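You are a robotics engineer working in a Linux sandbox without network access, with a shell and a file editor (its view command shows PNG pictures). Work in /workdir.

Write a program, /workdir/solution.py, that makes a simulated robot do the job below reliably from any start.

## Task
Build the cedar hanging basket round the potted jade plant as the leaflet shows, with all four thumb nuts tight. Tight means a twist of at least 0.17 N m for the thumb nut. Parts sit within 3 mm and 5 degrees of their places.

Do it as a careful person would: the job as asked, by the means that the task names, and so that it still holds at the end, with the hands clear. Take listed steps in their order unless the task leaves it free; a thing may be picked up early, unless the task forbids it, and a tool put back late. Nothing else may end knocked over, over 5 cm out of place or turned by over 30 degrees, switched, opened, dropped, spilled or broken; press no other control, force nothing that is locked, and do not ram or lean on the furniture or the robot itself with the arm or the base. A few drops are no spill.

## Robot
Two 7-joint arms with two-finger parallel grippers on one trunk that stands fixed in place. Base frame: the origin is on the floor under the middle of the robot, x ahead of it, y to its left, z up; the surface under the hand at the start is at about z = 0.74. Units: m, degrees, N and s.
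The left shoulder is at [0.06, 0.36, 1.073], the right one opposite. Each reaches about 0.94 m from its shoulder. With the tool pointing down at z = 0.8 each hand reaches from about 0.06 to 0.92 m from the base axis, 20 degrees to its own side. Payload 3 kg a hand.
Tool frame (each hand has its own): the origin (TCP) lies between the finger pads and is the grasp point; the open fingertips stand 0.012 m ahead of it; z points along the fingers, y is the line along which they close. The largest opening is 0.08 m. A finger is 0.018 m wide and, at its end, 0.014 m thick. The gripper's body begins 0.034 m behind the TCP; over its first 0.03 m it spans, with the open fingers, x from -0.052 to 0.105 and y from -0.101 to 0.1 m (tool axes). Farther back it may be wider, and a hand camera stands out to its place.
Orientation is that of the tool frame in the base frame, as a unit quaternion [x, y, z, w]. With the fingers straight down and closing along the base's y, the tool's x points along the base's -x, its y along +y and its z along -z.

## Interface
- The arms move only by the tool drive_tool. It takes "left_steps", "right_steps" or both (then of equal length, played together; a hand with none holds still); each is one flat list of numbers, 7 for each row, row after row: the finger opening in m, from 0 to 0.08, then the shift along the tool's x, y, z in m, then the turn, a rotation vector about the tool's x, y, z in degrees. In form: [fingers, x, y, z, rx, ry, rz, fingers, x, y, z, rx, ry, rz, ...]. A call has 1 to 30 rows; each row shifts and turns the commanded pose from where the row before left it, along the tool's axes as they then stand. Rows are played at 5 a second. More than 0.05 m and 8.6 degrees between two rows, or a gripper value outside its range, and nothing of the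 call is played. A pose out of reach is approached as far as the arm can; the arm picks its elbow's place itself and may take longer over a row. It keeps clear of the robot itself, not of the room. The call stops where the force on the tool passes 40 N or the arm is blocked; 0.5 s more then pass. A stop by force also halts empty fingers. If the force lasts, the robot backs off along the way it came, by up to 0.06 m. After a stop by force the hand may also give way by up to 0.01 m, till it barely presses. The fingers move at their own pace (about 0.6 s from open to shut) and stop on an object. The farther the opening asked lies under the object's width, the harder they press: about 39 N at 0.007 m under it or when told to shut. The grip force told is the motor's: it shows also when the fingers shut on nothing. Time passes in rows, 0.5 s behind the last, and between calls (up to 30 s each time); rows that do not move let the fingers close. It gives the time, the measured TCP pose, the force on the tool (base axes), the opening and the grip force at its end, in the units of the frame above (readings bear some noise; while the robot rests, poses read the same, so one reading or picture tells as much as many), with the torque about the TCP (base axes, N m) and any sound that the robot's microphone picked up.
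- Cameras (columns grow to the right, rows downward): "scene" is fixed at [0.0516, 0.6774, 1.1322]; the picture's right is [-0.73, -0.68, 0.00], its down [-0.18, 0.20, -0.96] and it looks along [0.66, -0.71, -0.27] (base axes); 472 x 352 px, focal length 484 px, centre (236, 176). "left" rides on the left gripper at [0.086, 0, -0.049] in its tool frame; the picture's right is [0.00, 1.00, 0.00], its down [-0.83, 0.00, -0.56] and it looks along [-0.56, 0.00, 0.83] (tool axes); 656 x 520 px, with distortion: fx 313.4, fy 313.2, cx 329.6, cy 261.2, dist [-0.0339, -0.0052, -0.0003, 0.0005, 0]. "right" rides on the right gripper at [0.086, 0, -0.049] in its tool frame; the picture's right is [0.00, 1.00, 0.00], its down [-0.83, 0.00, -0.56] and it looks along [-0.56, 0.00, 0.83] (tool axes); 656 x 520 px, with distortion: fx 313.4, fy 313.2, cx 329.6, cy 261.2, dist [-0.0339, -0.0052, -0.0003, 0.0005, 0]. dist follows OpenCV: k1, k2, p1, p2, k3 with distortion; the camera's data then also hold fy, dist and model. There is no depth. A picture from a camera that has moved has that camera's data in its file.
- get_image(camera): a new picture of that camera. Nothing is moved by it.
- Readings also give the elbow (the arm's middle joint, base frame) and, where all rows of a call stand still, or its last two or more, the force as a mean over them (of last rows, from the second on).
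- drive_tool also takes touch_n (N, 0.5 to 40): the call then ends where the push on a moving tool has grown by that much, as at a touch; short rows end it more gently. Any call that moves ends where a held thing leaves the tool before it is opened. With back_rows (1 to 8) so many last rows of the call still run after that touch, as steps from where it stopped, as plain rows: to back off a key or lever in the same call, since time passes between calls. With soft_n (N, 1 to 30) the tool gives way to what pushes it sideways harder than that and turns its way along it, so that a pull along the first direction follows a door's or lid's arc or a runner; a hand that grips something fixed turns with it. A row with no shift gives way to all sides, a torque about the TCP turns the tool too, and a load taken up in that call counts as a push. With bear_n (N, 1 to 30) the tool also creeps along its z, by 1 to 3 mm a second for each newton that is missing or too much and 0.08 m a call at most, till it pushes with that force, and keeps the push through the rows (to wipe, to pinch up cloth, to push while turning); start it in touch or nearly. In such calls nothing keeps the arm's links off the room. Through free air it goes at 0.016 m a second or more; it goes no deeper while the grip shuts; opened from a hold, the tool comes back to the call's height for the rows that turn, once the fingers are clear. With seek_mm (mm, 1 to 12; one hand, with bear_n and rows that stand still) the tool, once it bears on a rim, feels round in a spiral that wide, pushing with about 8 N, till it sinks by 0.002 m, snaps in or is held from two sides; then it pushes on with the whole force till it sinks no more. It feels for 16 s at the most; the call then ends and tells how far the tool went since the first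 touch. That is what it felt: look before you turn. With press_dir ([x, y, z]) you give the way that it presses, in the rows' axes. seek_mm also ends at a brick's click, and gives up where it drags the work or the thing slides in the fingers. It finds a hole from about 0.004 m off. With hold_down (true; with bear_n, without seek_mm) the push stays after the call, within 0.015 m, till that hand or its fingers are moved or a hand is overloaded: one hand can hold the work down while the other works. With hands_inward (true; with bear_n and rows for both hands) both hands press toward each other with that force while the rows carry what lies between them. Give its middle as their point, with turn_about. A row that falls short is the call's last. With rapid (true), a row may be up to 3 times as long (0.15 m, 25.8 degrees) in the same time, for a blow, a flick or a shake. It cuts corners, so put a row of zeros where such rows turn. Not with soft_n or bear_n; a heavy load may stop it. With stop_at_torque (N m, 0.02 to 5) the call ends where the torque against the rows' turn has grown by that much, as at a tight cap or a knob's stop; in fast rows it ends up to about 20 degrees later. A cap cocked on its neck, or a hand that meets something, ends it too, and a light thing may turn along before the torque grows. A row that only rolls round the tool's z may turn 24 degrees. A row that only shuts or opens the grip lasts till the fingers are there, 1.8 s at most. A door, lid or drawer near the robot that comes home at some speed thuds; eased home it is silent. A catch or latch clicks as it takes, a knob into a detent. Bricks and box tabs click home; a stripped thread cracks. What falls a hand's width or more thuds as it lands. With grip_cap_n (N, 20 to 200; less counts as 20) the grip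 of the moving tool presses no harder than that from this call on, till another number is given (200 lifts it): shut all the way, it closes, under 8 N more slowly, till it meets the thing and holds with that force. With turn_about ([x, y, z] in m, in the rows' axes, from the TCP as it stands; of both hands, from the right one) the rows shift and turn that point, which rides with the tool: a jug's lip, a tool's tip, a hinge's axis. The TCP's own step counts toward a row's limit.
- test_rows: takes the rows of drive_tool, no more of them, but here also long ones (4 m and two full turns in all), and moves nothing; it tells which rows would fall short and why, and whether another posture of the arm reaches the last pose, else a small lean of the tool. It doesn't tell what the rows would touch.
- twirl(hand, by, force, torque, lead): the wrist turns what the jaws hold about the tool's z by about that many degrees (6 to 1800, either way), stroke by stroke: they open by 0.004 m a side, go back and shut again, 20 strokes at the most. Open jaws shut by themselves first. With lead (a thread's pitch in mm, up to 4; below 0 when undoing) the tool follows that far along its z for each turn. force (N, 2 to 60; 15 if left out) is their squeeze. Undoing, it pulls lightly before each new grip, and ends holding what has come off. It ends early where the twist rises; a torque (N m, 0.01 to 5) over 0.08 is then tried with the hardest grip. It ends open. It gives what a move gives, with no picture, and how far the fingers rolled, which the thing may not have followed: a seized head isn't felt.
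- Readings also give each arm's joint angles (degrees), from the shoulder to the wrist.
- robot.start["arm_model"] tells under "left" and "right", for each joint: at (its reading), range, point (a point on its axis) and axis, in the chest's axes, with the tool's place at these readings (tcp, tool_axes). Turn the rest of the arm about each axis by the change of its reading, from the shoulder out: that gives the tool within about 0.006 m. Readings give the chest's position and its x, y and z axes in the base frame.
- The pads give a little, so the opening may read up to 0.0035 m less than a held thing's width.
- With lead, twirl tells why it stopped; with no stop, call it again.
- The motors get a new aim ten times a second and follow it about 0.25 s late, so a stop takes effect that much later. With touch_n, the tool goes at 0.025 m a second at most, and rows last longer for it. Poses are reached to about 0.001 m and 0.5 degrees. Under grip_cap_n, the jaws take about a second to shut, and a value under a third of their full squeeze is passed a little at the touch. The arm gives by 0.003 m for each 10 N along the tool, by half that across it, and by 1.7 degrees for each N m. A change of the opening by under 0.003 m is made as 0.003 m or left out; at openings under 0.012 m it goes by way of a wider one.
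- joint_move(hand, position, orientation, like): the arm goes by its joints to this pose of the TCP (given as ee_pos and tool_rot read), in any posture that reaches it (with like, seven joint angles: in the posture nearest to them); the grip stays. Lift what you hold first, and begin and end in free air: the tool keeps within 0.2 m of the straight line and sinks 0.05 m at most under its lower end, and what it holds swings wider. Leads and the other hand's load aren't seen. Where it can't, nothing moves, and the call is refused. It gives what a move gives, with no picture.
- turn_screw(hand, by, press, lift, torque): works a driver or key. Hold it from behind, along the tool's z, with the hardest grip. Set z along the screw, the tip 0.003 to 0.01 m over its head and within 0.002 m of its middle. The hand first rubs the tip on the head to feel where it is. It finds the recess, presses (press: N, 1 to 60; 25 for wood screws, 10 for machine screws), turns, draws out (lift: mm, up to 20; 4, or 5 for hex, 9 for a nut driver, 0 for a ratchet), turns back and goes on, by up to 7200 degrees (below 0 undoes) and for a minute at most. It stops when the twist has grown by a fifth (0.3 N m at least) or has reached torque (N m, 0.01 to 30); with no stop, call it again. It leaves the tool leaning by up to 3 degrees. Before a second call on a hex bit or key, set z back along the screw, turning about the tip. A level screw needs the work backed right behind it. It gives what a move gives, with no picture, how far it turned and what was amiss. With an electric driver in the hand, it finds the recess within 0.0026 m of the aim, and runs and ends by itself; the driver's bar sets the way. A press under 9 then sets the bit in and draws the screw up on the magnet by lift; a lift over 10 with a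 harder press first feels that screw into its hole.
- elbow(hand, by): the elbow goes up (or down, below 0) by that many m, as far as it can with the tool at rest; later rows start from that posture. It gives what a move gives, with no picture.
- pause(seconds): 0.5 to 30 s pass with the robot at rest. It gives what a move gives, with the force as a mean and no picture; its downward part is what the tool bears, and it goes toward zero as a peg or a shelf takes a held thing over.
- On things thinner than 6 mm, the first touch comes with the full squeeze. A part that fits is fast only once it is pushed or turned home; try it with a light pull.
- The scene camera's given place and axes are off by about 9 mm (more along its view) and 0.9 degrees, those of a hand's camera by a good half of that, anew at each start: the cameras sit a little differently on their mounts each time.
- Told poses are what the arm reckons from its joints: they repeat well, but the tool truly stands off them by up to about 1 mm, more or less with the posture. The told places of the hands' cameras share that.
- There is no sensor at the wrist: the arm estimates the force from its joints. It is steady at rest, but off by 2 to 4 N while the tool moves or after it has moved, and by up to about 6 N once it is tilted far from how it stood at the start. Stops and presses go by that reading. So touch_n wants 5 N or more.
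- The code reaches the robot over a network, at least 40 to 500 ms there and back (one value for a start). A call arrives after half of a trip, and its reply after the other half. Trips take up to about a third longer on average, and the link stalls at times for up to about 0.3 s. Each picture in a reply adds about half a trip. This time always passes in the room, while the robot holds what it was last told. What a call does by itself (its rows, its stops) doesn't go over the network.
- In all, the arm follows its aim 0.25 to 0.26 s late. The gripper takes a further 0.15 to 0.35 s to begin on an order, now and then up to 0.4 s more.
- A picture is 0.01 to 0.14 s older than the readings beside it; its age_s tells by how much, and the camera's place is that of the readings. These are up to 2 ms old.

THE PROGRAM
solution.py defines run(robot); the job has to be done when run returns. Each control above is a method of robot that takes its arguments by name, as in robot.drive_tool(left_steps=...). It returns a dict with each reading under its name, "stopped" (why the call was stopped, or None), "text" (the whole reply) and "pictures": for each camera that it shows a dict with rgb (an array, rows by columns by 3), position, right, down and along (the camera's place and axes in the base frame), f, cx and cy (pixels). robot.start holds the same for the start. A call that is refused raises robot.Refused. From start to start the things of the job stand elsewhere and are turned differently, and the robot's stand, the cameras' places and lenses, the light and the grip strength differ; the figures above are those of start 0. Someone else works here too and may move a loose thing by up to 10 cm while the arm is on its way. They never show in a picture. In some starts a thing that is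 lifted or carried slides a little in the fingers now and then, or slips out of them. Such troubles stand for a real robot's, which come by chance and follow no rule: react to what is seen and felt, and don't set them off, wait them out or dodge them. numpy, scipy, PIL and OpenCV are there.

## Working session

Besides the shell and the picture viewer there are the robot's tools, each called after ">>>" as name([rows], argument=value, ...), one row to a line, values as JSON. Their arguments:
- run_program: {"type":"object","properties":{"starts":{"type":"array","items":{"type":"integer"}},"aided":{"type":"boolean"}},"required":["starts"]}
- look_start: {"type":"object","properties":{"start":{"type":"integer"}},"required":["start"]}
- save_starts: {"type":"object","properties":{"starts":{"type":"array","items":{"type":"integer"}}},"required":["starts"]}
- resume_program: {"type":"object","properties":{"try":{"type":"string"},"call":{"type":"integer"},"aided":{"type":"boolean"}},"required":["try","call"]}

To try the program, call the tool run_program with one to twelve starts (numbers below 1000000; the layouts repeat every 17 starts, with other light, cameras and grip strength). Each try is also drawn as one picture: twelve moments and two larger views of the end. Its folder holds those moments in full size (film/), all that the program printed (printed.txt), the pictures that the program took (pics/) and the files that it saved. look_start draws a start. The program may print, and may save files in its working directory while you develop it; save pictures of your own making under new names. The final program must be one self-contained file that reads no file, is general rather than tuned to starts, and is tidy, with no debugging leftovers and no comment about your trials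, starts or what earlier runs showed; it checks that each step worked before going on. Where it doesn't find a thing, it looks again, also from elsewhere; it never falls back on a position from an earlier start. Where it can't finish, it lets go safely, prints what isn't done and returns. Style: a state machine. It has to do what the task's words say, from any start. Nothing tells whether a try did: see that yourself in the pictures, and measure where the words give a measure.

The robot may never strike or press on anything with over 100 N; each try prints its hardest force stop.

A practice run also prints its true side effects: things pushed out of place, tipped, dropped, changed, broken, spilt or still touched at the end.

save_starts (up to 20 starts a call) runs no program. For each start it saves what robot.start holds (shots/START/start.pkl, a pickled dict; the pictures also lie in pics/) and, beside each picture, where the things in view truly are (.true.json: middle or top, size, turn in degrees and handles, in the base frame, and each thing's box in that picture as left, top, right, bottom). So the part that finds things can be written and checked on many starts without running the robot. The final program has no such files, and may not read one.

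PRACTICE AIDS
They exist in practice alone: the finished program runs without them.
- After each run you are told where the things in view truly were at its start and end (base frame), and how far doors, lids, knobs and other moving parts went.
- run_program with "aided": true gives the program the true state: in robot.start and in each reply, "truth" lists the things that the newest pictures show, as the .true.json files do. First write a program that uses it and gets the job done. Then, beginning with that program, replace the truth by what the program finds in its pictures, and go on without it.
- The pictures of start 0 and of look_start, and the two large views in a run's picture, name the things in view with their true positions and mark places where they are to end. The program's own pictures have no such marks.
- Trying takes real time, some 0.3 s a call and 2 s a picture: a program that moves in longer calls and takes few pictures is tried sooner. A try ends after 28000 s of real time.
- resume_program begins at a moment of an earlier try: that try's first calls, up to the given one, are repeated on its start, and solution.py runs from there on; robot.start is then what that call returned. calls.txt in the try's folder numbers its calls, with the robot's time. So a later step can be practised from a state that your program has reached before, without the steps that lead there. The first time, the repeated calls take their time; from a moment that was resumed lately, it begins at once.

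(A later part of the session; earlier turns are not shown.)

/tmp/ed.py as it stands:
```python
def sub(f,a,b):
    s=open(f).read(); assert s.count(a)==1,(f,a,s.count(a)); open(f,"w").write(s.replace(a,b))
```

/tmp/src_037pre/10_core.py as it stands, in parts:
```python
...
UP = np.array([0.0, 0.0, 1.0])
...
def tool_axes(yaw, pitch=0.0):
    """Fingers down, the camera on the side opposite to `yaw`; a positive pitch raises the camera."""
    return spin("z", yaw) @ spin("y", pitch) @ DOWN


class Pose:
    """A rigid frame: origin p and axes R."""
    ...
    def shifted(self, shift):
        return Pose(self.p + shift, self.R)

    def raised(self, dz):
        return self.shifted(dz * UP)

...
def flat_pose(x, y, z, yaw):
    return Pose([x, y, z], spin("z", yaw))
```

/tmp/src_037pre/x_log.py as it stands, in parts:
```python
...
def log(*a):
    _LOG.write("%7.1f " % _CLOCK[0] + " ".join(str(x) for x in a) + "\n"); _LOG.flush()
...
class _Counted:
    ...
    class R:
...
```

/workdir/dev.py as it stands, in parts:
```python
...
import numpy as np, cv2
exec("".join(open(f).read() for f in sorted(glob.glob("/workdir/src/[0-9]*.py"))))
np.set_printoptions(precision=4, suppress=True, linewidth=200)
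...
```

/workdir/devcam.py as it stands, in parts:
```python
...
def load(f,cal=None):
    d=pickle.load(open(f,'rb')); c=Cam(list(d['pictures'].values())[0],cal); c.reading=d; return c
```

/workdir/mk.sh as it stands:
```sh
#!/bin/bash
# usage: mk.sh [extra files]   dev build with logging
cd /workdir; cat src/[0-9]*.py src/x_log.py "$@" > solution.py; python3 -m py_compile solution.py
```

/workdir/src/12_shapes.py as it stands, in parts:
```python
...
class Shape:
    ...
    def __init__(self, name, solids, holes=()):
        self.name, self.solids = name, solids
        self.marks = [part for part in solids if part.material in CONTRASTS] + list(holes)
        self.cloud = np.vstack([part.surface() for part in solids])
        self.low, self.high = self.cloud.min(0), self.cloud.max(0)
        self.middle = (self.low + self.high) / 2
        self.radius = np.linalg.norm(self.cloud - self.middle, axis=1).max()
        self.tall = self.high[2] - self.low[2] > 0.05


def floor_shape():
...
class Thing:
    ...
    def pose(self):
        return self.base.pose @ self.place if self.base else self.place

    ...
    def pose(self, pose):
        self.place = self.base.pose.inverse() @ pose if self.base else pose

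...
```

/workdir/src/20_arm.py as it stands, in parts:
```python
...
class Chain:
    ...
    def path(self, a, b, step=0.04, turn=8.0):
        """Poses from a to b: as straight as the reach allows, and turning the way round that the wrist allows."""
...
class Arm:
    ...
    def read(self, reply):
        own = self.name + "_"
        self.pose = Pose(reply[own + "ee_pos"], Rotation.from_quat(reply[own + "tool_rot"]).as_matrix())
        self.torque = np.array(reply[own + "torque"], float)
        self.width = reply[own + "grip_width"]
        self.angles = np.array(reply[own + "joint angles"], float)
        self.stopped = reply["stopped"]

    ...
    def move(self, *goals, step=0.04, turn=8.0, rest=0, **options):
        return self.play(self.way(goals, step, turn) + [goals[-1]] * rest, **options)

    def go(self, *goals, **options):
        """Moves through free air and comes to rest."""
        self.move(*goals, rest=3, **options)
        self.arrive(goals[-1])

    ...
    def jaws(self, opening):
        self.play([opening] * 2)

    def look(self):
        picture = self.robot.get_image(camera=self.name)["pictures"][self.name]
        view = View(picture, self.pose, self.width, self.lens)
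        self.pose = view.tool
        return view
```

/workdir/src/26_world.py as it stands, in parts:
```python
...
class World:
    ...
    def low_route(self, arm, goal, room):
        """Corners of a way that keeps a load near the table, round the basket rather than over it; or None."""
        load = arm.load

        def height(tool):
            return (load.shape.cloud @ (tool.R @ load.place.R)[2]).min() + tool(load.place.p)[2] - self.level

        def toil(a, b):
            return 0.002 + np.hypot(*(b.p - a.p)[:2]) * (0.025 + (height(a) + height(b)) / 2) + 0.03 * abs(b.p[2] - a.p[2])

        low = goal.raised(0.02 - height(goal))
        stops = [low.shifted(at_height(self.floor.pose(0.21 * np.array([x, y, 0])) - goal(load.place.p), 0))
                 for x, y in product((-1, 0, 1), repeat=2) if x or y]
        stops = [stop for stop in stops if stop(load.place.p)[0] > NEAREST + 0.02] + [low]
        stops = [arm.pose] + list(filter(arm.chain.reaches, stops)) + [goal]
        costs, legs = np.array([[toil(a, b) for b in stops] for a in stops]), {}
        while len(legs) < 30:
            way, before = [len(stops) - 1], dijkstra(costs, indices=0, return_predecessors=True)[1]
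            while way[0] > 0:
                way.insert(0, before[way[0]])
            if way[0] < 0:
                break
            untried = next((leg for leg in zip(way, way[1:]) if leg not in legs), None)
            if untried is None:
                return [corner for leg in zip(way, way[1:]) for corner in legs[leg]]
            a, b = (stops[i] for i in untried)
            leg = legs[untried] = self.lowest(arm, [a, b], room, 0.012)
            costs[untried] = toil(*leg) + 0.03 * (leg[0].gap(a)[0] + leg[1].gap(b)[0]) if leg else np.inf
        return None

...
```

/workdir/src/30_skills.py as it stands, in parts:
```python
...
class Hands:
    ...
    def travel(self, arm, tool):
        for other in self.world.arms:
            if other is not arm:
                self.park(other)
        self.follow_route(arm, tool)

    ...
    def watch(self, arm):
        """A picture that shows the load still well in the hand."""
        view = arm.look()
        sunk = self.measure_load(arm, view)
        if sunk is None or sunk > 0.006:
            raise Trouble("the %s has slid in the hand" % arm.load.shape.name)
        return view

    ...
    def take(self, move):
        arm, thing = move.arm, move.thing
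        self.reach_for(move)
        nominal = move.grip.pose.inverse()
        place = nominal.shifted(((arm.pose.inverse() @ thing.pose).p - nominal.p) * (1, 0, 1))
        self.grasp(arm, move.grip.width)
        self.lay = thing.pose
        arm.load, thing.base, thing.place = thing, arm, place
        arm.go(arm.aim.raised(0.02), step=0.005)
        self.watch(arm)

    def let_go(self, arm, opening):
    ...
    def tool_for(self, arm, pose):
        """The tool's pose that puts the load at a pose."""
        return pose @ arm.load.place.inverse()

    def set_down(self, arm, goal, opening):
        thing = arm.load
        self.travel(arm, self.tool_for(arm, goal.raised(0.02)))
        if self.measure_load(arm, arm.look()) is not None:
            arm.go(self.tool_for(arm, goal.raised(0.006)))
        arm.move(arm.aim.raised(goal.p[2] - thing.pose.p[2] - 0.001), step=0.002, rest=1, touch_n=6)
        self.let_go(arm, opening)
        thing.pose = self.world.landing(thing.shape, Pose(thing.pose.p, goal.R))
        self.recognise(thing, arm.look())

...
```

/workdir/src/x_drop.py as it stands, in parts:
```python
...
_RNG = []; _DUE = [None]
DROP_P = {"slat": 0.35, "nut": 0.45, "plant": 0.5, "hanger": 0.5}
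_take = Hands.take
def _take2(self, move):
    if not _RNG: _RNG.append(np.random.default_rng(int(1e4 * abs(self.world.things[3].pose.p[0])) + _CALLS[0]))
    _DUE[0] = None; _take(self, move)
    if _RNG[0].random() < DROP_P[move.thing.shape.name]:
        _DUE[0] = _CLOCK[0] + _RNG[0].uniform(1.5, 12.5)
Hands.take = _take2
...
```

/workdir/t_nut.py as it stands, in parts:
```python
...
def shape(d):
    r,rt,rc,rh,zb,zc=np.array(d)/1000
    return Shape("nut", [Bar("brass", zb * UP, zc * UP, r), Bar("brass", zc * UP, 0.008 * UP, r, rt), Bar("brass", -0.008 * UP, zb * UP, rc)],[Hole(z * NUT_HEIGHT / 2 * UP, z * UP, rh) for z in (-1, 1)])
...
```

```bash
cd /workdir && cat > src/x_e7.py <<'EOF'
def EXPERIMENT(job, state):
    arm = next(a for a in job.arms if a.name == "right")
    at = np.array([0.579, -0.317, 0.74])
    arm.opening = 0.08
    for yaw, opening, z in ((78, 0.08, 0.129), (35, 0.05, 0.129), (78, 0.03, 0.129)):
        arm.opening = opening
        arm.go(Pose(at + 0.2 * UP, tool_axes(yaw, 0)))
        ok = arm.move(Pose(at + z * UP, tool_axes(yaw, 0)), step=0.005, rest=3, touch_n=6)
        print(yaw, opening, "down", ok, arm.pose.p.round(4))
        arm.look()
        arm.jaws(0.0)
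        print("width", arm.width)
        arm.look()
        arm.jaws(opening)
        arm.go(arm.aim.raised(0.08))
EOF
./mk.sh src/x_e7.py
```

```text
(no output)
```

>>> run_program(starts=[2045], aided=true)

```text
start 2045: the program ran to its end; ended at 33 s after 21 calls; force stops 0; side effects: none; picture: runs/038_start2045/film.png
truly, at the start (base frame, m): basket floor middle [0.71, -0.127, 0.793], turned -93.0 degrees; cedar slat middle [0.419, 0.006, 0.75], turned 47.0 degrees; cedar slat middle [0.567, 0.11, 0.75], turned -113.0 degrees; cedar slat middle [0.69, 0.106, 0.75], turned -92.0 degrees; cedar slat middle [0.731, 0.135, 0.75], turned -88.0 degrees; cedar slat middle [0.783, 0.174, 0.75], turned -83.0 degrees; cedar slat middle [0.837, 0.135, 0.75], turned -89.0 degrees; potted jade plant middle [0.579, -0.317, 0.818], turned -100.0 degrees; basket hanger middle [0.709, -0.502, 0.862], turned -88.0 degrees; thumb nut middle [0.542, -0.149, 0.748], turned -171.0 degrees; thumb nut middle [0.449, -0.112, 0.748], turned -143.0 degrees; thumb nut middle [0.692, -0.315, 0.748], turned -162.0 degrees; thumb nut middle [0.574, -0.212, 0.748], turned 18.0 degrees; young elephant ear middle [0.59, 0.461, 0.872], turned 0.0 degrees; young money tree middle [0.705, 0.46, 0.856], turned 0.0 degrees; nursery pack middle [0.705, 0.47, 0.777], turned -90.0 degrees
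truly, at the end (base frame, m): basket floor middle [0.71, -0.127, 0.793], turned -93.0 degrees; cedar slat middle [0.419, 0.006, 0.75], turned 47.0 degrees; cedar slat middle [0.567, 0.11, 0.75], turned -113.0 degrees; cedar slat middle [0.69, 0.106, 0.75], turned -92.0 degrees; cedar slat middle [0.731, 0.135, 0.75], turned -88.0 degrees; cedar slat middle [0.783, 0.174, 0.75], turned -83.0 degrees; cedar slat middle [0.837, 0.135, 0.75], turned -89.0 degrees; potted jade plant middle [0.592, -0.321, 0.818], turned -82.0 degrees; basket hanger middle [0.709, -0.502, 0.862], turned -88.0 degrees; thumb nut middle [0.542, -0.149, 0.748], turned -171.0 degrees; thumb nut middle [0.449, -0.112, 0.748], turned -143.0 degrees; thumb nut middle [0.692, -0.315, 0.748], turned -162.0 degrees; thumb nut middle [0.574, -0.212, 0.748], turned 18.0 degrees; young elephant ear middle [0.59, 0.461, 0.872], turned 0.0 degrees; young money tree middle [0.705, 0.46, 0.856], turned 0.0 degrees; nursery pack middle [0.705, 0.47, 0.777], turned -90.0 degrees
78 0.08 down False [ 0.5792 -0.3162  0.8728]
width 0.0777
35 0.05 down False [ 0.5793 -0.3173  0.8944]
width 0.0
78 0.03 down False [ 0.5796 -0.3171  0.9056]
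width 0.0
```

```bash
cd /workdir && sed -n 72,124p src/10_core.py && cat > src/x_e7.py <<'EOF'
def EXPERIMENT(job, state):
    arm = next(a for a in job.arms if a.name == "right")
    def tell(what):
        r = arm.robot.get_image(camera="right"); arm.look()
        print(what, "w", arm.width, [(t["name"][-6:], np.round(t["centre"], 3), t["tilt"]) for t in r["truth"] if t["name"] in ("potted jade plant", "basket hanger")])
    # the hanger by its knob, camera under
    plant = flat_pose(0.579, -0.317, 0.7403, 80)
    tool = plant @ Pose(np.array([0.048, 0, 0.086]), tool_axes(0, 0)) 
    tool = Pose(tool.p, tool_axes(80 - 90, 40))
    arm.opening = 0.02
    arm.go(tool.raised(0.12))
    ok = arm.move(tool, step=0.005, rest=3, touch_n=7)
    print("down", ok, arm.pose.p.round(4), tool.p.round(4))
    tell("at rim")
    arm.jaws(0.0)
    tell("shut")
    arm.go(arm.aim.raised(0.1))
    tell("lifted")
    arm.go(Pose(arm.aim.p + (-0.05, -0.05, 0), tool_axes(-10, -40)))
    tell("swung")
    arm.go(arm.aim.raised(0.03)); arm.go(arm.aim.raised(-0.03))
    tell("shaken")
    arm.go(Pose(arm.aim.p + (0.05, 0.05, 0), tool_axes(-10, 40)))
    tell("back")
    arm.move(tool, step=0.005, rest=3, touch_n=7)
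    arm.jaws(0.02)
    arm.go(arm.aim.raised(0.12))
    tell("let go")
    arm.opening = 0.05
    tool = Pose(np.array([0.709, -0.502, 0.7403 + 0.193]), tool_axes(180 - 20, -55))
    arm.go(Pose(np.array([0.55, -0.45, 1.1]), tool_axes(-70, 0)))
    tool = Pose(tool.p, tool_axes(-20, 55))
    arm.go(tool.shifted(-0.08 * tool.R[:, 2]))
    ok = arm.move(tool, step=0.005, rest=3, touch_n=7)
    arm.jaws(0.0)
    tell("knob")
    arm.go(arm.aim.raised(0.1))
    tell("lifted")
    arm.go(Pose(arm.aim.p + (-0.15, 0, 0), tool_axes(-20, -45)))
    tell("swung")
    arm.go(arm.aim.raised(0.03)); arm.go(arm.aim.raised(-0.03))
    tell("shaken")
    arm.go(Pose(arm.aim.p + (0.15, 0, 0), tool_axes(-20, 55)))
    tell("back")
EOF
./mk.sh src/x_e7.py
```

```text
def tool_axes(yaw, pitch=0.0):
    """Fingers down, the camera on the side opposite to `yaw`; a positive pitch raises the camera."""
    return spin("z", yaw) @ spin("y", pitch) @ DOWN


class Pose:
    """A rigid frame: origin p and axes R."""

    def __init__(self, p, R=None):
        self.p = np.array(p, float)
        self.R = np.eye(3) if R is None else np.array(R, float)

    def __matmul__(self, other):
        return Pose(self.p + self.R @ other.p, self.R @ other.R)

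    def __call__(self, points):
        return np.asarray(points) @ self.R.T + self.p

    def inverse(self):
        return Pose(-self.R.T @ self.p, self.R.T)

    def shifted(self, shift):
        return Pose(self.p + shift, self.R)

    def raised(self, dz):
        return self.shifted(dz * UP)

    def nudged(self, twist):
        """Shifted and turned about its own origin, both along the outer axes."""
        return Pose(self.p + twist[:3], rotation(twist[3:]) @ self.R)

    def twist_to(self, other):
        return np.r_[other.p - self.p, rotvec(other.R @ self.R.T)]

    def gap(self, other):
        twist = self.twist_to(other)
        return np.linalg.norm(twist[:3]), np.degrees(np.linalg.norm(twist[3:]))

    @property
    def yaw(self):
        return bearing(self.R[:, 0])

    @property
    def tilt(self):
        return float(np.degrees(np.arccos(np.clip(self.R[2, 2], -1, 1))))


def rolled(degrees):
    return Pose(np.zeros(3), spin("x", degrees))


def flat_pose(x, y, z, yaw):
    return Pose([x, y, z], spin("z", yaw))
```

>>> run_program(starts=[2045], aided=true)

```text
start 2045: the program crashed; ended at 37 s after 27 calls; force stops 0; side effects: none; picture: runs/039_start2045/film.png
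truly, at the start (base frame, m): basket floor middle [0.71, -0.127, 0.793], turned -93.0 degrees; cedar slat middle [0.419, 0.006, 0.75], turned 47.0 degrees; cedar slat middle [0.567, 0.11, 0.75], turned -113.0 degrees; cedar slat middle [0.69, 0.106, 0.75], turned -92.0 degrees; cedar slat middle [0.731, 0.135, 0.75], turned -88.0 degrees; cedar slat middle [0.783, 0.174, 0.75], turned -83.0 degrees; cedar slat middle [0.837, 0.135, 0.75], turned -89.0 degrees; potted jade plant middle [0.579, -0.317, 0.818], turned -100.0 degrees; basket hanger middle [0.709, -0.502, 0.862], turned -88.0 degrees; thumb nut middle [0.542, -0.149, 0.748], turned -171.0 degrees; thumb nut middle [0.449, -0.112, 0.748], turned -143.0 degrees; thumb nut middle [0.692, -0.315, 0.748], turned -162.0 degrees; thumb nut middle [0.574, -0.212, 0.748], turned 18.0 degrees; young elephant ear middle [0.59, 0.461, 0.872], turned 0.0 degrees; young money tree middle [0.705, 0.46, 0.856], turned 0.0 degrees; nursery pack middle [0.705, 0.47, 0.777], turned -90.0 degrees
truly, at the end (base frame, m): basket floor middle [0.71, -0.127, 0.793], turned -93.0 degrees; cedar slat middle [0.419, 0.006, 0.75], turned 47.0 degrees; cedar slat middle [0.567, 0.11, 0.75], turned -113.0 degrees; cedar slat middle [0.69, 0.106, 0.75], turned -92.0 degrees; cedar slat middle [0.731, 0.135, 0.75], turned -88.0 degrees; cedar slat middle [0.783, 0.174, 0.75], turned -83.0 degrees; cedar slat middle [0.837, 0.135, 0.75], turned -89.0 degrees; potted jade plant middle [0.579, -0.317, 0.818], turned -101.0 degrees; basket hanger middle [0.709, -0.502, 0.862], turned -88.0 degrees; thumb nut middle [0.542, -0.149, 0.748], turned -171.0 degrees; thumb nut middle [0.449, -0.112, 0.748], turned -143.0 degrees; thumb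 nut middle [0.692, -0.315, 0.748], turned -162.0 degrees; thumb nut middle [0.574, -0.212, 0.748], turned 18.0 degrees; young elephant ear middle [0.59, 0.461, 0.872], turned 0.0 degrees; young money tree middle [0.705, 0.46, 0.856], turned 0.0 degrees; nursery pack middle [0.705, 0.47, 0.777], turned -90.0 degrees
down False [ 0.5872 -0.2694  0.8721] [ 0.5873 -0.2697  0.8263]
at rim w 0.0204 [(' plant', array([ 0.579, -0.316,  0.818]), 0), ('hanger', array([ 0.709, -0.502,  0.862]), 0)]
shut w 0.0 [(' plant', array([ 0.579, -0.316,  0.818]), 0), ('hanger', array([ 0.709, -0.502,  0.862]), 0)]
lifted w 0.0 [(' plant', array([ 0.579, -0.316,  0.818]), 0), ('hanger', array([ 0.709, -0.502,  0.862]), 0)]
swung w 0.0 [(' plant', array([ 0.579, -0.316,  0.818]), 0), ('hanger', array([ 0.709, -0.502,  0.862]), 0)]
shaken w 0.0 [(' plant', array([ 0.579, -0.316,  0.818]), 0), ('hanger', array([ 0.709, -0.502,  0.862]), 0)]
back w 0.0 [(' plant', array([ 0.579, -0.316,  0.818]), 0), ('hanger', array([ 0.709, -0.502,  0.862]), 0)]
let go w 0.0199 [(' plant', array([ 0.579, -0.317,  0.818]), 0), ('hanger', array([ 0.709, -0.502,  0.862]), 0)]
Traceback (most recent call last):
  File "solution.py", line 2626, in run
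    try: EXPERIMENT(job, state) if EXPERIMENT else job.run(state)
         ~~~~~~~~~~^^^^^^^^^^^^
  File "solution.py", line 2660, in EXPERIMENT
    arm.go(tool.shifted(-0.08 * tool.R[:, 2]))
    ~~~~~~^^^^^^^^^^^^^^^^^^^^^^^^^^^^^^^^^^^^
  File "solution.py", line 1181, in go
    self.arrive(goals[-1])
    ~~~~~~~~~~~^^^^^^^^^^^
  File "solution.py", line 1188, in arrive
    raise Trouble("the %s hand fell short" % self.name)
<run_path>.Trouble: the right hand fell short
```

```bash
cd /workdir && cat > /tmp/drops.py <<'EOF'
import glob,re
for f in sorted(glob.glob('/workdir/runs/0[23]*/log.txt')):
    L=open(f).read().split('\n'); last=None
    for i,l in enumerate(L):
        if re.search(r' (PERFORM|BUILD_IN|START_NUT) ',l): last=i
        if 'TROUBLE' in l and ('left the tool' in l or 'has slid' in l) and last is not None:
            seg=[x for x in L[last:i] if re.match(r'\s*[\d.]+\s+\. ',x)]
            g=[k for k,x in enumerate(seg) if re.search(r' g[1-9]\d',x)]
            if not g: continue
            def P(x): return [float(v) for v in re.search(r'\[([^\]]*)\]',x).group(1).split()]
            a,b=seg[g[0]],seg[-1]
            print(f.split('/')[3], L[last].split()[1], L[last].split()[4], 'slid' if 'slid' in l else 'left', 'dt %.1f'%(float(b.split()[0])-float(a.split()[0])), 'moved %.3f'%(sum((u-v)**2 for u,v in zip(P(a)[:2],P(b)[:2]))**.5), 'dz %.3f'%(P(b)[2]-P(a)[2]), 'w', re.search(r' w ([\d.]+)',b).group(1))
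EOF
python3 /tmp/drops.py | grep -v "^030"
```

```text
026_start9 PERFORM nut left dt 4.1 moved 0.110 dz 0.080 w 0.0
026_start9 PERFORM nut left dt 1.6 moved 0.001 dz 0.019 w 0.0
029_start0 PERFORM slat left dt 4.1 moved 0.092 dz 0.020 w 0.0
029_start0 BUILD_IN slat left dt 4.6 moved 0.063 dz 0.140 w 0.0
029_start0 BUILD_IN slat slid dt 2.2 moved 0.000 dz 0.020 w 0.0188
029_start0 BUILD_IN slat left dt 3.8 moved 0.001 dz 0.141 w 0.0
029_start0 START_NUT nut slid dt 9.4 moved 0.133 dz 0.110 w 0.024
029_start0 START_NUT nut slid dt 8.9 moved 0.076 dz 0.110 w 0.024
029_start10 BUILD_IN slat left dt 7.9 moved 0.261 dz 0.140 w 0.0
029_start10 BUILD_IN slat left dt 1.9 moved 0.000 dz 0.020 w 0.0
029_start11 PERFORM slat left dt 6.1 moved 0.198 dz 0.020 w 0.0
029_start9 PERFORM nut left dt 4.1 moved 0.122 dz 0.035 w 0.0
029_start9 BUILD_IN slat slid dt 17.5 moved 0.232 dz 0.060 w 0.0
029_start9 START_NUT nut slid dt 6.7 moved 0.107 dz 0.124 w 0.0241
031_start1019 BUILD_IN slat left dt 2.0 moved 0.000 dz 0.020 w 0.0
031_start1019 START_NUT nut left dt 3.9 moved 0.032 dz 0.116 w 0.0
032_start1017 START_NUT nut left dt 6.6 moved 0.176 dz 0.320 w 0.0
032_start1019 BUILD_IN hanger left dt 5.5 moved 0.030 dz 0.022 w 0.0
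037_start2048 START_NUT nut left dt 1.5 moved 0.001 dz 0.020 w 0.0
```

```bash
cd /workdir && cat > /tmp/e1.py <<'EOF'
import sys
sys.path.insert(0,'/tmp')
from ed import sub
S='/workdir/src/'
sub(S+'12_shapes.py', """        self.tall = self.high[2] - self.low[2] > 0.05
""", """        self.tall = self.high[2] - self.low[2] > 0.05
        self.lift = 0.045 if self.tall else 0.02      # carried this high, the fingers pass over it if it falls
""")
sub(S+'26_world.py', "low = goal.raised(0.02 - height(goal))", "low = goal.raised(load.shape.lift - height(goal))")
sub(S+'30_skills.py', """        arm.go(arm.aim.raised(0.02), step=0.005)
        self.watch(arm)
""", """        arm.go(arm.aim.raised(thing.shape.lift), step=0.005)
        self.watch(arm)
""")
sub(S+'30_skills.py', "self.travel(arm, self.tool_for(arm, goal.raised(0.02)))", "self.travel(arm, self.tool_for(arm, goal.raised(thing.shape.lift)))")
sub(S+'30_skills.py', """            arm.go(self.tool_for(arm, goal.raised(0.006)))
""", """            arm.go(self.tool_for(arm, goal.raised(0.006)), step=0.015)
""")
sub(S+'x_drop.py', 'DROP_P = {"slat": 0.35, "nut": 0.45, "plant": 0.5, "hanger": 0.5}', 'DROP_P = {"slat": 0.22, "nut": 0.35, "plant": 0.6, "hanger": 0.6}')
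sub(S+'x_drop.py', "uniform(1.5, 12.5)", "uniform(0.3, 8.0)")
EOF
python3 /tmp/e1.py; echo 'MOST_TROUBLES = 14' >> src/x_drop.py; ./mk.sh src/x_drop.py
```

```text
(no output)
```

>>> run_program(starts=[3000,3001,3002,3003,3004,3005,3006,3007], aided=true)

```text
start 3000: the program ran to its end; ended at 1897 s after 957 calls; force stops 0; side effects: none; picture: runs/040_start3000/film.png
truly, at the start (base frame, m): basket floor middle [0.793, -0.178, 0.793], turned -88.0 degrees; cedar slat middle [0.767, -0.049, 0.75], turned -180.0 degrees; cedar slat middle [0.655, 0.196, 0.75], turned -92.0 degrees; cedar slat middle [0.519, -0.004, 0.75], turned -45.0 degrees; cedar slat middle [0.751, 0.105, 0.75], turned -82.0 degrees; cedar slat middle [0.834, 0.165, 0.75], turned 88.0 degrees; cedar slat middle [0.903, 0.092, 0.75], turned -87.0 degrees; potted jade plant middle [0.539, -0.403, 0.818], turned -114.0 degrees; basket hanger middle [0.807, -0.505, 0.862], turned 103.0 degrees; thumb nut middle [0.865, -0.36, 0.748], turned 56.0 degrees; thumb nut middle [0.632, -0.092, 0.748], turned -107.0 degrees; thumb nut middle [0.657, -0.269, 0.748], turned -59.0 degrees; thumb nut middle [0.625, -0.2, 0.748], turned 60.0 degrees; young elephant ear middle [0.64, 0.411, 0.872], turned 0.0 degrees; young money tree middle [0.755, 0.41, 0.856], turned 0.0 degrees; nursery pack middle [0.755, 0.42, 0.777], turned -90.0 degrees
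truly, at the end (base frame, m): basket floor middle [0.549, -0.06, 0.793], turned -95.0 degrees; cedar slat middle [0.543, -0.139, 0.802], turned 176.0 degrees; cedar slat middle [0.629, -0.067, 0.782], turned -95.0 degrees; cedar slat middle [0.47, -0.053, 0.782], turned 85.0 degrees; cedar slat middle [0.556, 0.02, 0.802], turned -5.0 degrees; cedar slat middle [0.629, -0.066, 0.822], turned -95.0 degrees; cedar slat middle [0.47, -0.054, 0.822], turned -95.0 degrees; potted jade plant middle [0.55, -0.059, 0.83], turned -94.0 degrees; basket hanger middle [0.547, -0.065, 0.969], turned 86.0 degrees; thumb nut middle [0.865, -0.36, 0.748], turned 56.0 degrees; thumb nut middle [0.39, -0.091, 0.748], turned -106.0 degrees; thumb nut middle [0.749, -0.33, 0.748], turned -59.0 degrees; thumb nut middle [0.69, -0.33, 0.748], turned 60.0 degrees; moss pole middle [0.695, 0.538, 0.857], turned -90.0 degrees; watering stake middle [0.635, 0.538, 0.808], turned -90.0 degrees; young elephant ear middle [0.64, 0.411, 0.872], turned 0.0 degrees
Trouble (stack the slats): the right hand was stopped: FORCED drop
Trouble (turn fallen parts the right way up): the left hand was stopped: FORCED drop
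Trouble (set the plant in the ring): the right hand was stopped: FORCED drop
Trouble (set the plant in the ring): the left hand was stopped: FORCED drop
Trouble (bring the basket's floor within reach): the left hand was stopped: FORCED drop
Trouble (bring the basket's floor within reach): the right hand was stopped: FORCED drop
Trouble (put the hanger on the rods): the right hand was stopped: FORCED drop
Trouble (find the parts): not found: hanger
Trouble (find the parts): not found: hanger
Not done: 1 x hanger not built in
Not done: 4 x nut not built in
Not done: 4 x nut not tight

start 3001: the program ran to its end; ended at 968 s after 566 calls; force stops 0; side effects: none; picture: runs/040_start3001/film.png
truly, at the start (base frame, m): basket floor middle [0.753, -0.099, 0.793], turned 91.0 degrees; cedar slat middle [0.56, 0.243, 0.75], turned 78.0 degrees; cedar slat middle [0.667, 0.13, 0.75], turned -96.0 degrees; cedar slat middle [0.455, 0.067, 0.75], turned -6.0 degrees; cedar slat middle [0.728, 0.169, 0.75], turned -95.0 degrees; cedar slat middle [0.782, 0.155, 0.75], turned -96.0 degrees; cedar slat middle [0.84, 0.14, 0.75], turned -83.0 degrees; potted jade plant middle [0.516, -0.292, 0.818], turned 86.0 degrees; basket hanger middle [0.857, -0.437, 0.862], turned 63.0 degrees; thumb nut middle [0.564, -0.042, 0.748], turned 171.0 degrees; thumb nut middle [0.658, -0.311, 0.748], turned 68.0 degrees; thumb nut middle [0.521, -0.159, 0.748], turned -15.0 degrees; thumb nut middle [0.615, -0.105, 0.748], turned -91.0 degrees
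truly, at the end (base frame, m): basket floor middle [0.549, -0.059, 0.793], turned 84.0 degrees; cedar slat middle [0.557, 0.021, 0.802], turned -5.0 degrees; cedar slat middle [0.542, -0.138, 0.802], turned 175.0 degrees; cedar slat middle [0.47, -0.05, 0.782], turned -96.0 degrees; cedar slat middle [0.628, -0.066, 0.782], turned -95.0 degrees; cedar slat middle [0.629, -0.066, 0.822], turned -96.0 degrees; cedar slat middle [0.469, -0.05, 0.822], turned -96.0 degrees; potted jade plant middle [0.271, -0.394, 0.787], turned 77.0 degrees; basket hanger middle [0.857, -0.437, 0.862], turned 63.0 degrees; thumb nut middle [0.6, 0.09, 0.748], turned 171.0 degrees; thumb nut middle [0.658, -0.311, 0.748], turned 68.0 degrees; thumb nut middle [0.562, -0.226, 0.748], turned -22.0 degrees; thumb nut middle [0.42, -0.21, 0.748], turned -91.0 degrees; watering stake middle [0.585, 0.638, 0.808], turned -90.0 degrees; young elephant ear middle [0.59, 0.511, 0.872], turned 0.0 degrees; young money tree middle [0.705, 0.51, 0.856], turned 0.0 degrees
Trouble (bring the basket's floor within reach): the nut is not where it should be
Trouble (bring the basket's floor within reach): the right hand was stopped: FORCED drop
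Trouble (stack the slats): the slat lies otherwise than was thought
Trouble (stack the slats): the slat is not where it should be
Trouble (set the plant in the ring): the right hand was stopped: FORCED drop
Trouble (find the parts): not found: plant
Trouble (find the parts): not found: plant
Not done: 1 x plant not built in
Not done: 1 x hanger not built in
Not done: 4 x nut not built in
Not done: 4 x nut not tight

start 3002: the program ran to its end; ended at 1551 s after 800 calls; force stops 0; side effects: none; picture: runs/040_start3002/film.png
truly, at the start (base frame, m): basket floor middle [0.704, -0.114, 0.793], turned 168.0 degrees; cedar slat middle [0.546, 0.203, 0.75], turned 91.0 degrees; cedar slat middle [0.446, 0.058, 0.75], turned 114.0 degrees; cedar slat middle [0.672, 0.14, 0.75], turned -93.0 degrees; cedar slat middle [0.733, 0.15, 0.75], turned -93.0 degrees; cedar slat middle [0.78, 0.121, 0.75], turned -90.0 degrees; cedar slat middle [0.826, 0.148, 0.75], turned -86.0 degrees; potted jade plant middle [0.512, -0.374, 0.818], turned 46.0 degrees; basket hanger middle [0.88, -0.435, 0.862], turned -89.0 degrees; thumb nut middle [0.615, 0.131, 0.748], turned 134.0 degrees; thumb nut middle [0.748, -0.304, 0.748], turned -12.0 degrees; thumb nut middle [0.492, -0.068, 0.748], turned 84.0 degrees; thumb nut middle [0.658, -0.287, 0.748], turned -41.0 degrees; young elephant ear middle [0.59, 0.461, 0.872], turned 0.0 degrees; young money tree middle [0.705, 0.46, 0.856], turned 0.0 degrees; moss pole middle [0.645, 0.588, 0.857], turned -90.0 degrees
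truly, at the end (base frame, m): basket floor middle [0.569, -0.124, 0.793], turned 180.0 degrees; cedar slat middle [0.569, -0.204, 0.782], turned 0.0 degrees; cedar slat middle [0.57, -0.044, 0.782], turned 0.0 degrees; cedar slat middle [0.649, -0.124, 0.802], turned -90.0 degrees; cedar slat middle [0.569, -0.043, 0.822], turned -180.0 degrees; cedar slat middle [0.489, -0.124, 0.802], turned -90.0 degrees; cedar slat middle [0.569, -0.205, 0.822], turned 180.0 degrees; potted jade plant middle [0.562, -0.146, 0.831], turned 10.0 degrees; basket hanger middle [0.88, -0.435, 0.862], turned -89.0 degrees; thumb nut middle [0.615, 0.131, 0.748], turned 134.0 degrees; thumb nut middle [0.748, -0.304, 0.748], turned -12.0 degrees; thumb nut middle [0.39, -0.09, 0.748], turned 85.0 degrees; thumb nut middle [0.658, -0.287, 0.748], turned -41.0 degrees; moss pole middle [0.645, 0.588, 0.857], turned -90.0 degrees; watering stake middle [0.585, 0.588, 0.808], turned -90.0 degrees; young elephant ear middle [0.59, 0.461, 0.872], turned 0.0 degrees
Trouble (bring the basket's floor within reach): the right hand was stopped: stopped in row 8 (right hand): the held thing left the tool; the commanded pose is now the measured one
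Trouble (stack the slats): the right hand was stopped: stopped in row 8 (right hand): the held thing left the tool; the commanded pose is now the measured one
Trouble (turn fallen parts the right way up): the left hand was stopped: FORCED drop
Trouble (stack the slats): the slat lies otherwise than was thought
Trouble (stack the slats): the slat is not where it should be
Trouble (stack the slats): the slat has slid in the hand
Trouble (set the plant in the ring): the right hand was stopped: FORCED drop
Trouble (set the plant in the ring): the left hand was stopped: FORCED drop
Trouble (find the parts): not found: plant
Trouble (find the parts): not found: plant
Not done: 1 x plant not built in
Not done: 1 x hanger not built in
Not done: 4 x nut not built in
Not done: 4 x nut not tight

start 3003: the program ran to its end; ended at 2131 s after 1121 calls; force stops 1, the hardest at 45 N; side effects: none; picture: runs/040_start3003/film.png
truly, at the start (base frame, m): basket floor middle [0.755, -0.105, 0.793], turned -86.0 degrees; cedar slat middle [0.462, -0.009, 0.75], turned 143.0 degrees; cedar slat middle [0.604, 0.043, 0.75], turned -84.0 degrees; cedar slat middle [0.674, 0.187, 0.75], turned 81.0 degrees; cedar slat middle [0.731, 0.135, 0.75], turned -88.0 degrees; cedar slat middle [0.79, 0.118, 0.75], turned -93.0 degrees; cedar slat middle [0.836, 0.177, 0.75], turned -90.0 degrees; potted jade plant middle [0.573, -0.301, 0.818], turned -99.0 degrees; basket hanger middle [0.8, -0.458, 0.862], turned -79.0 degrees; thumb nut middle [0.546, 0.159, 0.748], turned 52.0 degrees; thumb nut middle [0.48, -0.121, 0.748], turned 147.0 degrees; thumb nut middle [0.568, -0.134, 0.748], turned -169.0 degrees; thumb nut middle [0.598, -0.403, 0.748],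 turned -161.0 degrees; young elephant ear middle [0.59, 0.461, 0.872], turned 0.0 degrees; young money tree middle [0.705, 0.46, 0.856], turned 0.0 degrees; nursery pack middle [0.705, 0.47, 0.777], turned -90.0 degrees
truly, at the end (base frame, m): basket floor middle [0.571, -0.061, 0.793], turned -95.0 degrees; cedar slat middle [0.492, -0.054, 0.782], turned 85.0 degrees; cedar slat middle [0.565, -0.14, 0.802], turned 175.0 degrees; cedar slat middle [0.578, 0.019, 0.802], turned 175.0 degrees; cedar slat middle [0.651, -0.067, 0.782], turned -94.0 degrees; cedar slat middle [0.651, -0.067, 0.822], turned -94.0 degrees; cedar slat middle [0.492, -0.055, 0.822], turned -95.0 degrees; potted jade plant middle [0.571, -0.061, 0.83], turned -94.0 degrees; basket hanger middle [0.571, -0.061, 0.953], turned -95.0 degrees; thumb nut middle [0.657, 0.013, 0.849], turned 59.0 degrees; thumb nut middle [0.645, -0.147, 0.849], turned 153.0 degrees; thumb nut middle [0.498, 0.025, 0.849], turned 145.0 degrees; thumb nut middle [0.485, -0.134, 0.849], turned -160.0 degrees; young elephant ear middle [0.59, 0.461, 0.872], turned 0.0 degrees; young money tree middle [0.705, 0.46, 0.856], turned 0.0 degrees; nursery pack middle [0.705, 0.47, 0.777], turned -90.0 degrees
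Trouble (bring the basket's floor within reach): the left hand was stopped: stopped in row 7 (left hand): the held thing left the tool; the commanded pose is now the measured one
Trouble (stack the slats): the left hand was stopped: FORCED drop
Trouble (turn fallen parts the right way up): the right hand was stopped: stopped in row 3 (right hand): the force on the tool passed its limit at 45 N (the readings are from after the stop); the commanded pose is now the measured one
Trouble (free the hands): there is no room to put the slat down
Trouble (bring the basket's floor within reach): the right hand was stopped: FORCED drop
Trouble (stack the slats): the slat sticks above its seat
Trouble (set the plant in the ring): the right hand was stopped: FORCED drop
Trouble (put the hanger on the rods): the right hand was stopped: FORCED drop
Trouble (put the nuts on and tighten them): the left hand was stopped: stopped in row 5 (left hand): the held thing left the tool; the commanded pose is now the measured one
Trouble (put the nuts on and tighten them): the left hand was stopped: FORCED drop
Trouble (put the nuts on and tighten them): the right hand was stopped: FORCED drop
Not done: 1 x nut not seen in its place
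Not done: 1 x nut not seen in its place
Not done: 1 x nut not seen in its place
Not done: 1 x nut not seen in its place

start 3004: the program ran to its end; ended at 1271 s after 683 calls; force stops 0; side effects: none; picture: runs/040_start3004/film.png
truly, at the start (base frame, m): basket floor middle [0.75, -0.13, 0.793], turned -90.0 degrees; cedar slat middle [0.592, 0.176, 0.75], turned -89.0 degrees; cedar slat middle [0.46, 0.184, 0.75], turned -62.0 degrees; cedar slat middle [0.594, 0.016, 0.75], turned -2.0 degrees; cedar slat middle [0.73, 0.148, 0.75], turned -81.0 degrees; cedar slat middle [0.794, 0.133, 0.75], turned -89.0 degrees; cedar slat middle [0.849, 0.168, 0.75], turned -84.0 degrees; potted jade plant middle [0.536, -0.237, 0.818], turned -34.0 degrees; basket hanger middle [0.752, -0.417, 0.862], turned 9.0 degrees; thumb nut middle [0.675, 0.202, 0.748], turned 10.0 degrees; thumb nut middle [0.6, -0.052, 0.748], turned -22.0 degrees; thumb nut middle [0.43, -0.304, 0.748], turned 157.0 degrees; thumb nut middle [0.797, -0.274, 0.748], turned 30.0 degrees; young elephant ear middle [0.59, 0.461, 0.872], turned 0.0 degrees; young money tree middle [0.705, 0.46, 0.856], turned 0.0 degrees; nursery pack middle [0.705, 0.47, 0.777], turned -90.0 degrees
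truly, at the end (base frame, m): basket floor middle [0.53, -0.14, 0.793], turned -94.0 degrees; cedar slat middle [0.536, -0.06, 0.802], turned -5.0 degrees; cedar slat middle [0.609, -0.146, 0.782], turned -94.0 degrees; cedar slat middle [0.45, -0.134, 0.782], turned -94.0 degrees; cedar slat middle [0.523, -0.219, 0.802], turned 176.0 degrees; cedar slat middle [0.45, -0.134, 0.822], turned -94.0 degrees; cedar slat middle [0.609, -0.146, 0.822], turned -94.0 degrees; potted jade plant middle [0.513, -0.394, 0.787], turned -95.0 degrees; basket hanger middle [0.808, -0.418, 0.862], turned 11.0 degrees; thumb nut middle [0.675, 0.202, 0.748], turned 10.0 degrees; thumb nut middle [0.661, 0.09, 0.748], turned -23.0 degrees; thumb nut middle [0.43, -0.304, 0.748], turned 157.0 degrees; thumb nut middle [0.797, -0.274, 0.748], turned 30.0 degrees; moss pole middle [0.645, 0.588, 0.857], turned -90.0 degrees; watering stake middle [0.585, 0.588, 0.808], turned -90.0 degrees; young elephant ear middle [0.59, 0.461, 0.872], turned 0.0 degrees
Trouble (bring the basket's floor within reach): the right hand was stopped: FORCED drop
Trouble (stack the slats): the left hand was stopped: FORCED drop
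Trouble (stack the slats): the left hand was stopped: FORCED drop
Trouble (stack the slats): the slat lies otherwise than was thought
Trouble (turn fallen parts the right way up): the left hand was stopped: FORCED drop
Trouble (free the hands): the slat is not where it should be
Trouble (set the plant in the ring): the right hand was stopped: FORCED drop
Trouble (find the parts): not found: plant
Trouble (find the parts): not found: plant
Not done: 1 x plant not built in
Not done: 1 x hanger not built in
Not done: 4 x nut not built in
Not done: 4 x nut not tight

start 3005: the program ran to its end; ended at 2070 s after 989 calls; force stops 0; side effects: none; picture: runs/040_start3005/film.png
truly, at the start (base frame, m): basket floor middle [0.724, -0.097, 0.793], turned 88.0 degrees; cedar slat middle [0.461, 0.159, 0.75], turned -138.0 degrees; cedar slat middle [0.617, 0.169, 0.75], turned -94.0 degrees; cedar slat middle [0.675, 0.21, 0.75], turned -100.0 degrees; cedar slat middle [0.743, 0.158, 0.75], turned -90.0 degrees; cedar slat middle [0.791, 0.129, 0.75], turned -87.0 degrees; cedar slat middle [0.843, 0.122, 0.75], turned -90.0 degrees; potted jade plant middle [0.489, -0.395, 0.818], turned -113.0 degrees; basket hanger middle [0.747, -0.452, 0.862], turned 90.0 degrees; thumb nut middle [0.575, -0.104, 0.748], turned 52.0 degrees; thumb nut middle [0.447, -0.022, 0.748], turned -161.0 degrees; thumb nut middle [0.514, -0.158, 0.748], turned -90.0 degrees; thumb nut middle [0.652, -0.24, 0.748], turned 134.0 degrees; young elephant ear middle [0.59, 0.461, 0.872], turned 0.0 degrees; young money tree middle [0.705, 0.46, 0.856], turned 0.0 degrees; nursery pack middle [0.705, 0.47, 0.777], turned -90.0 degrees
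truly, at the end (base frame, m): basket floor middle [0.53, -0.081, 0.793], turned 90.0 degrees; cedar slat middle [0.451, -0.08, 0.782], turned -90.0 degrees; cedar slat middle [0.611, -0.08, 0.782], turned -90.0 degrees; cedar slat middle [0.531, -0.001, 0.802], turned 180.0 degrees; cedar slat middle [0.531, -0.16, 0.802], turned 180.0 degrees; cedar slat middle [0.611, -0.081, 0.822], turned -90.0 degrees; cedar slat middle [0.451, -0.08, 0.822], turned 89.0 degrees; potted jade plant middle [0.53, -0.08, 0.83], turned -90.0 degrees; basket hanger middle [0.557, -0.353, 0.79], turned -92.0 degrees; thumb nut middle [0.54, 0.091, 0.748], turned 53.0 degrees; thumb nut middle [0.48, 0.09, 0.748], turned -161.0 degrees; thumb nut middle [0.54, -0.241, 0.748], turned -91.0 degrees; thumb nut middle [0.652, -0.24, 0.748], turned 134.0 degrees; moss pole middle [0.645, 0.588, 0.857], turned -90.0 degrees; watering stake middle [0.585, 0.588, 0.808], turned -90.0 degrees; young elephant ear middle [0.59, 0.461, 0.872], turned 0.0 degrees
Trouble (bring the basket's floor within reach): the right hand was stopped: FORCED drop
Trouble (stack the slats): the left hand was stopped: FORCED drop
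Trouble (stack the slats): the right hand was stopped: FORCED drop
Trouble (stack the slats): the left hand was stopped: stopped in row 26 (left hand): the held thing left the tool; the commanded pose is now the measured one
Trouble (turn fallen parts the right way up): the right hand was stopped: FORCED drop
Trouble (set the plant in the ring): the right hand was stopped: FORCED drop
Trouble (put the hanger on the rods): the right hand was stopped: FORCED drop
Trouble (find the parts): not found: hanger
Trouble (find the parts): not found: hanger
Not done: 1 x hanger not built in
Not done: 4 x nut not built in
Not done: 4 x nut not tight

start 3006: the program ran to its end; ended at 2454 s after 1206 calls; force stops 0; side effects: none; picture: runs/040_start3006/film.png
truly, at the start (base frame, m): basket floor middle [0.737, -0.085, 0.793], turned -88.0 degrees; cedar slat middle [0.42, 0.218, 0.75], turned -137.0 degrees; cedar slat middle [0.598, 0.003, 0.75], turned 91.0 degrees; cedar slat middle [0.681, 0.156, 0.75], turned -88.0 degrees; cedar slat middle [0.726, 0.22, 0.75], turned -89.0 degrees; cedar slat middle [0.778, 0.145, 0.75], turned -95.0 degrees; cedar slat middle [0.848, 0.143, 0.75], turned -87.0 degrees; potted jade plant middle [0.491, -0.201, 0.818], turned 76.0 degrees; basket hanger middle [0.768, -0.384, 0.862], turned -128.0 degrees; thumb nut middle [0.538, -0.062, 0.748], turned -152.0 degrees; thumb nut middle [0.502, -0.003, 0.748], turned 31.0 degrees; thumb nut middle [0.461, 0.06, 0.748], turned -80.0 degrees; thumb nut middle [0.454, 0.003, 0.748], turned 167.0 degrees; young elephant ear middle [0.59, 0.511, 0.872], turned 0.0 degrees; young money tree middle [0.705, 0.51, 0.856], turned 0.0 degrees; nursery pack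 middle [0.705, 0.52, 0.777], turned -90.0 degrees
truly, at the end (base frame, m): basket floor middle [0.549, -0.099, 0.793], turned -90.0 degrees; cedar slat middle [0.549, -0.02, 0.802], turned 180.0 degrees; cedar slat middle [0.469, -0.099, 0.782], turned 90.0 degrees; cedar slat middle [0.629, -0.1, 0.782], turned -90.0 degrees; cedar slat middle [0.549, -0.179, 0.802], turned -180.0 degrees; cedar slat middle [0.469, -0.099, 0.822], turned -90.0 degrees; cedar slat middle [0.629, -0.099, 0.822], turned -90.0 degrees; potted jade plant middle [0.55, -0.1, 0.83], turned 91.0 degrees; basket hanger middle [0.55, -0.1, 0.953], turned -90.0 degrees; thumb nut middle [0.469, -0.179, 0.849], turned 155.0 degrees; thumb nut middle [0.629, -0.18, 0.849], turned 27.0 degrees; thumb nut middle [0.629, -0.02, 0.849], turned -90.0 degrees; thumb nut middle [0.469, -0.019, 0.849], turned 122.0 degrees; young elephant ear middle [0.59, 0.511, 0.872], turned 0.0 degrees; young money tree middle [0.705, 0.51, 0.856], turned 0.0 degrees; nursery pack middle [0.705, 0.52, 0.777], turned -90.0 degrees
Trouble (bring the basket's floor within reach): the right hand was stopped: FORCED drop
Trouble (stack the slats): the left hand was stopped: FORCED drop
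Trouble (stack the slats): the left hand was stopped: FORCED drop
Trouble (stack the slats): the left hand was stopped: FORCED drop
Trouble (turn fallen parts the right way up): the right hand was stopped: FORCED drop
Trouble (stack the slats): the left hand was stopped: FORCED drop
Trouble (stack the slats): the left hand was stopped: FORCED drop
Trouble (turn fallen parts the right way up): the right hand was stopped: FORCED drop
Trouble (put the nuts on and tighten them): the left hand was stopped: FORCED drop
Trouble (put the nuts on and tighten them): the left hand was stopped: FORCED drop
Trouble (put the nuts on and tighten them): the right hand was stopped: FORCED drop
Not done: 1 x nut not seen in its place
Not done: 1 x nut not seen in its place
Not done: 1 x nut not seen in its place
Not done: 1 x nut not seen in its place

start 3007: the program ran to its end; ended at 1906 s after 1086 calls; force stops 0; side effects: none; picture: runs/040_start3007/film.png
truly, at the start (base frame, m): basket floor middle [0.8, -0.18, 0.793], turned -90.0 degrees; cedar slat middle [0.619, 0.099, 0.75], turned -98.0 degrees; cedar slat middle [0.711, 0.087, 0.75], turned -87.0 degrees; cedar slat middle [0.483, -0.029, 0.75], turned 136.0 degrees; cedar slat middle [0.772, 0.119, 0.75], turned -92.0 degrees; cedar slat middle [0.836, 0.089, 0.75], turned -95.0 degrees; cedar slat middle [0.886, 0.085, 0.75], turned -91.0 degrees; potted jade plant middle [0.521, -0.238, 0.818], turned -47.0 degrees; basket hanger middle [0.792, -0.499, 0.862], turned 103.0 degrees; thumb nut middle [0.642, -0.129, 0.748], turned 27.0 degrees; thumb nut middle [0.696, -0.345, 0.748], turned 121.0 degrees; thumb nut middle [0.597, -0.393, 0.748], turned 103.0 degrees; thumb nut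 middle [0.635, -0.253, 0.748], turned -3.0 degrees; young elephant ear middle [0.64, 0.411, 0.872], turned 0.0 degrees; young money tree middle [0.755, 0.41, 0.856], turned 0.0 degrees; nursery pack middle [0.755, 0.42, 0.777], turned -90.0 degrees
truly, at the end (base frame, m): basket floor middle [0.551, 0.0, 0.793], turned -90.0 degrees; cedar slat middle [0.551, 0.08, 0.802], turned 180.0 degrees; cedar slat middle [0.631, 0.0, 0.782], turned -90.0 degrees; cedar slat middle [0.472, 0.001, 0.782], turned 90.0 degrees; cedar slat middle [0.55, -0.08, 0.802], turned 180.0 degrees; cedar slat middle [0.631, 0.0, 0.822], turned -90.0 degrees; cedar slat middle [0.886, 0.085, 0.75], turned -91.0 degrees; potted jade plant middle [0.482, -0.361, 0.818], turned -47.0 degrees; basket hanger middle [0.792, -0.499, 0.862], turned 103.0 degrees; thumb nut middle [0.39, -0.119, 0.748], turned 27.0 degrees; thumb nut middle [0.696, -0.345, 0.748], turned 121.0 degrees; thumb nut middle [0.597, -0.393, 0.748], turned 103.0 degrees; thumb nut middle [0.631, -0.33, 0.748], turned -3.0 degrees; young elephant ear middle [0.64, 0.411, 0.872], turned 0.0 degrees; cane block middle [0.665, 0.538, 0.759], turned -90.0 degrees; young money tree middle [0.755, 0.41, 0.856], turned 0.0 degrees
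Trouble (bring the basket's floor within reach): the right hand was stopped: FORCED drop
Trouble (bring the basket's floor within reach): the slat is not where it should be
Trouble (stack the slats): the right hand was stopped: FORCED drop
Trouble (stack the slats): the slat is not where it should be
Trouble (stack the slats): the slat is not where it should be
Trouble (stack the slats): the slat is not where it should be
Trouble (stack the slats): the slat is not where it should be
Trouble (stack the slats): the slat is not where it should be
Trouble (stack the slats): the slat is not where it should be
Trouble (stack the slats): the slat is not where it should be
Trouble (stack the slats): the slat is not where it should be
Trouble (stack the slats): the slat is not where it should be
Trouble (stack the slats): the slat is not where it should be
Trouble (stack the slats): the slat is not where it should be
Not done: 1 x slat not built in
Not done: 1 x plant not built in
Not done: 1 x hanger not built in
Not done: 4 x nut not built in
Not done: 4 x nut not tight
```

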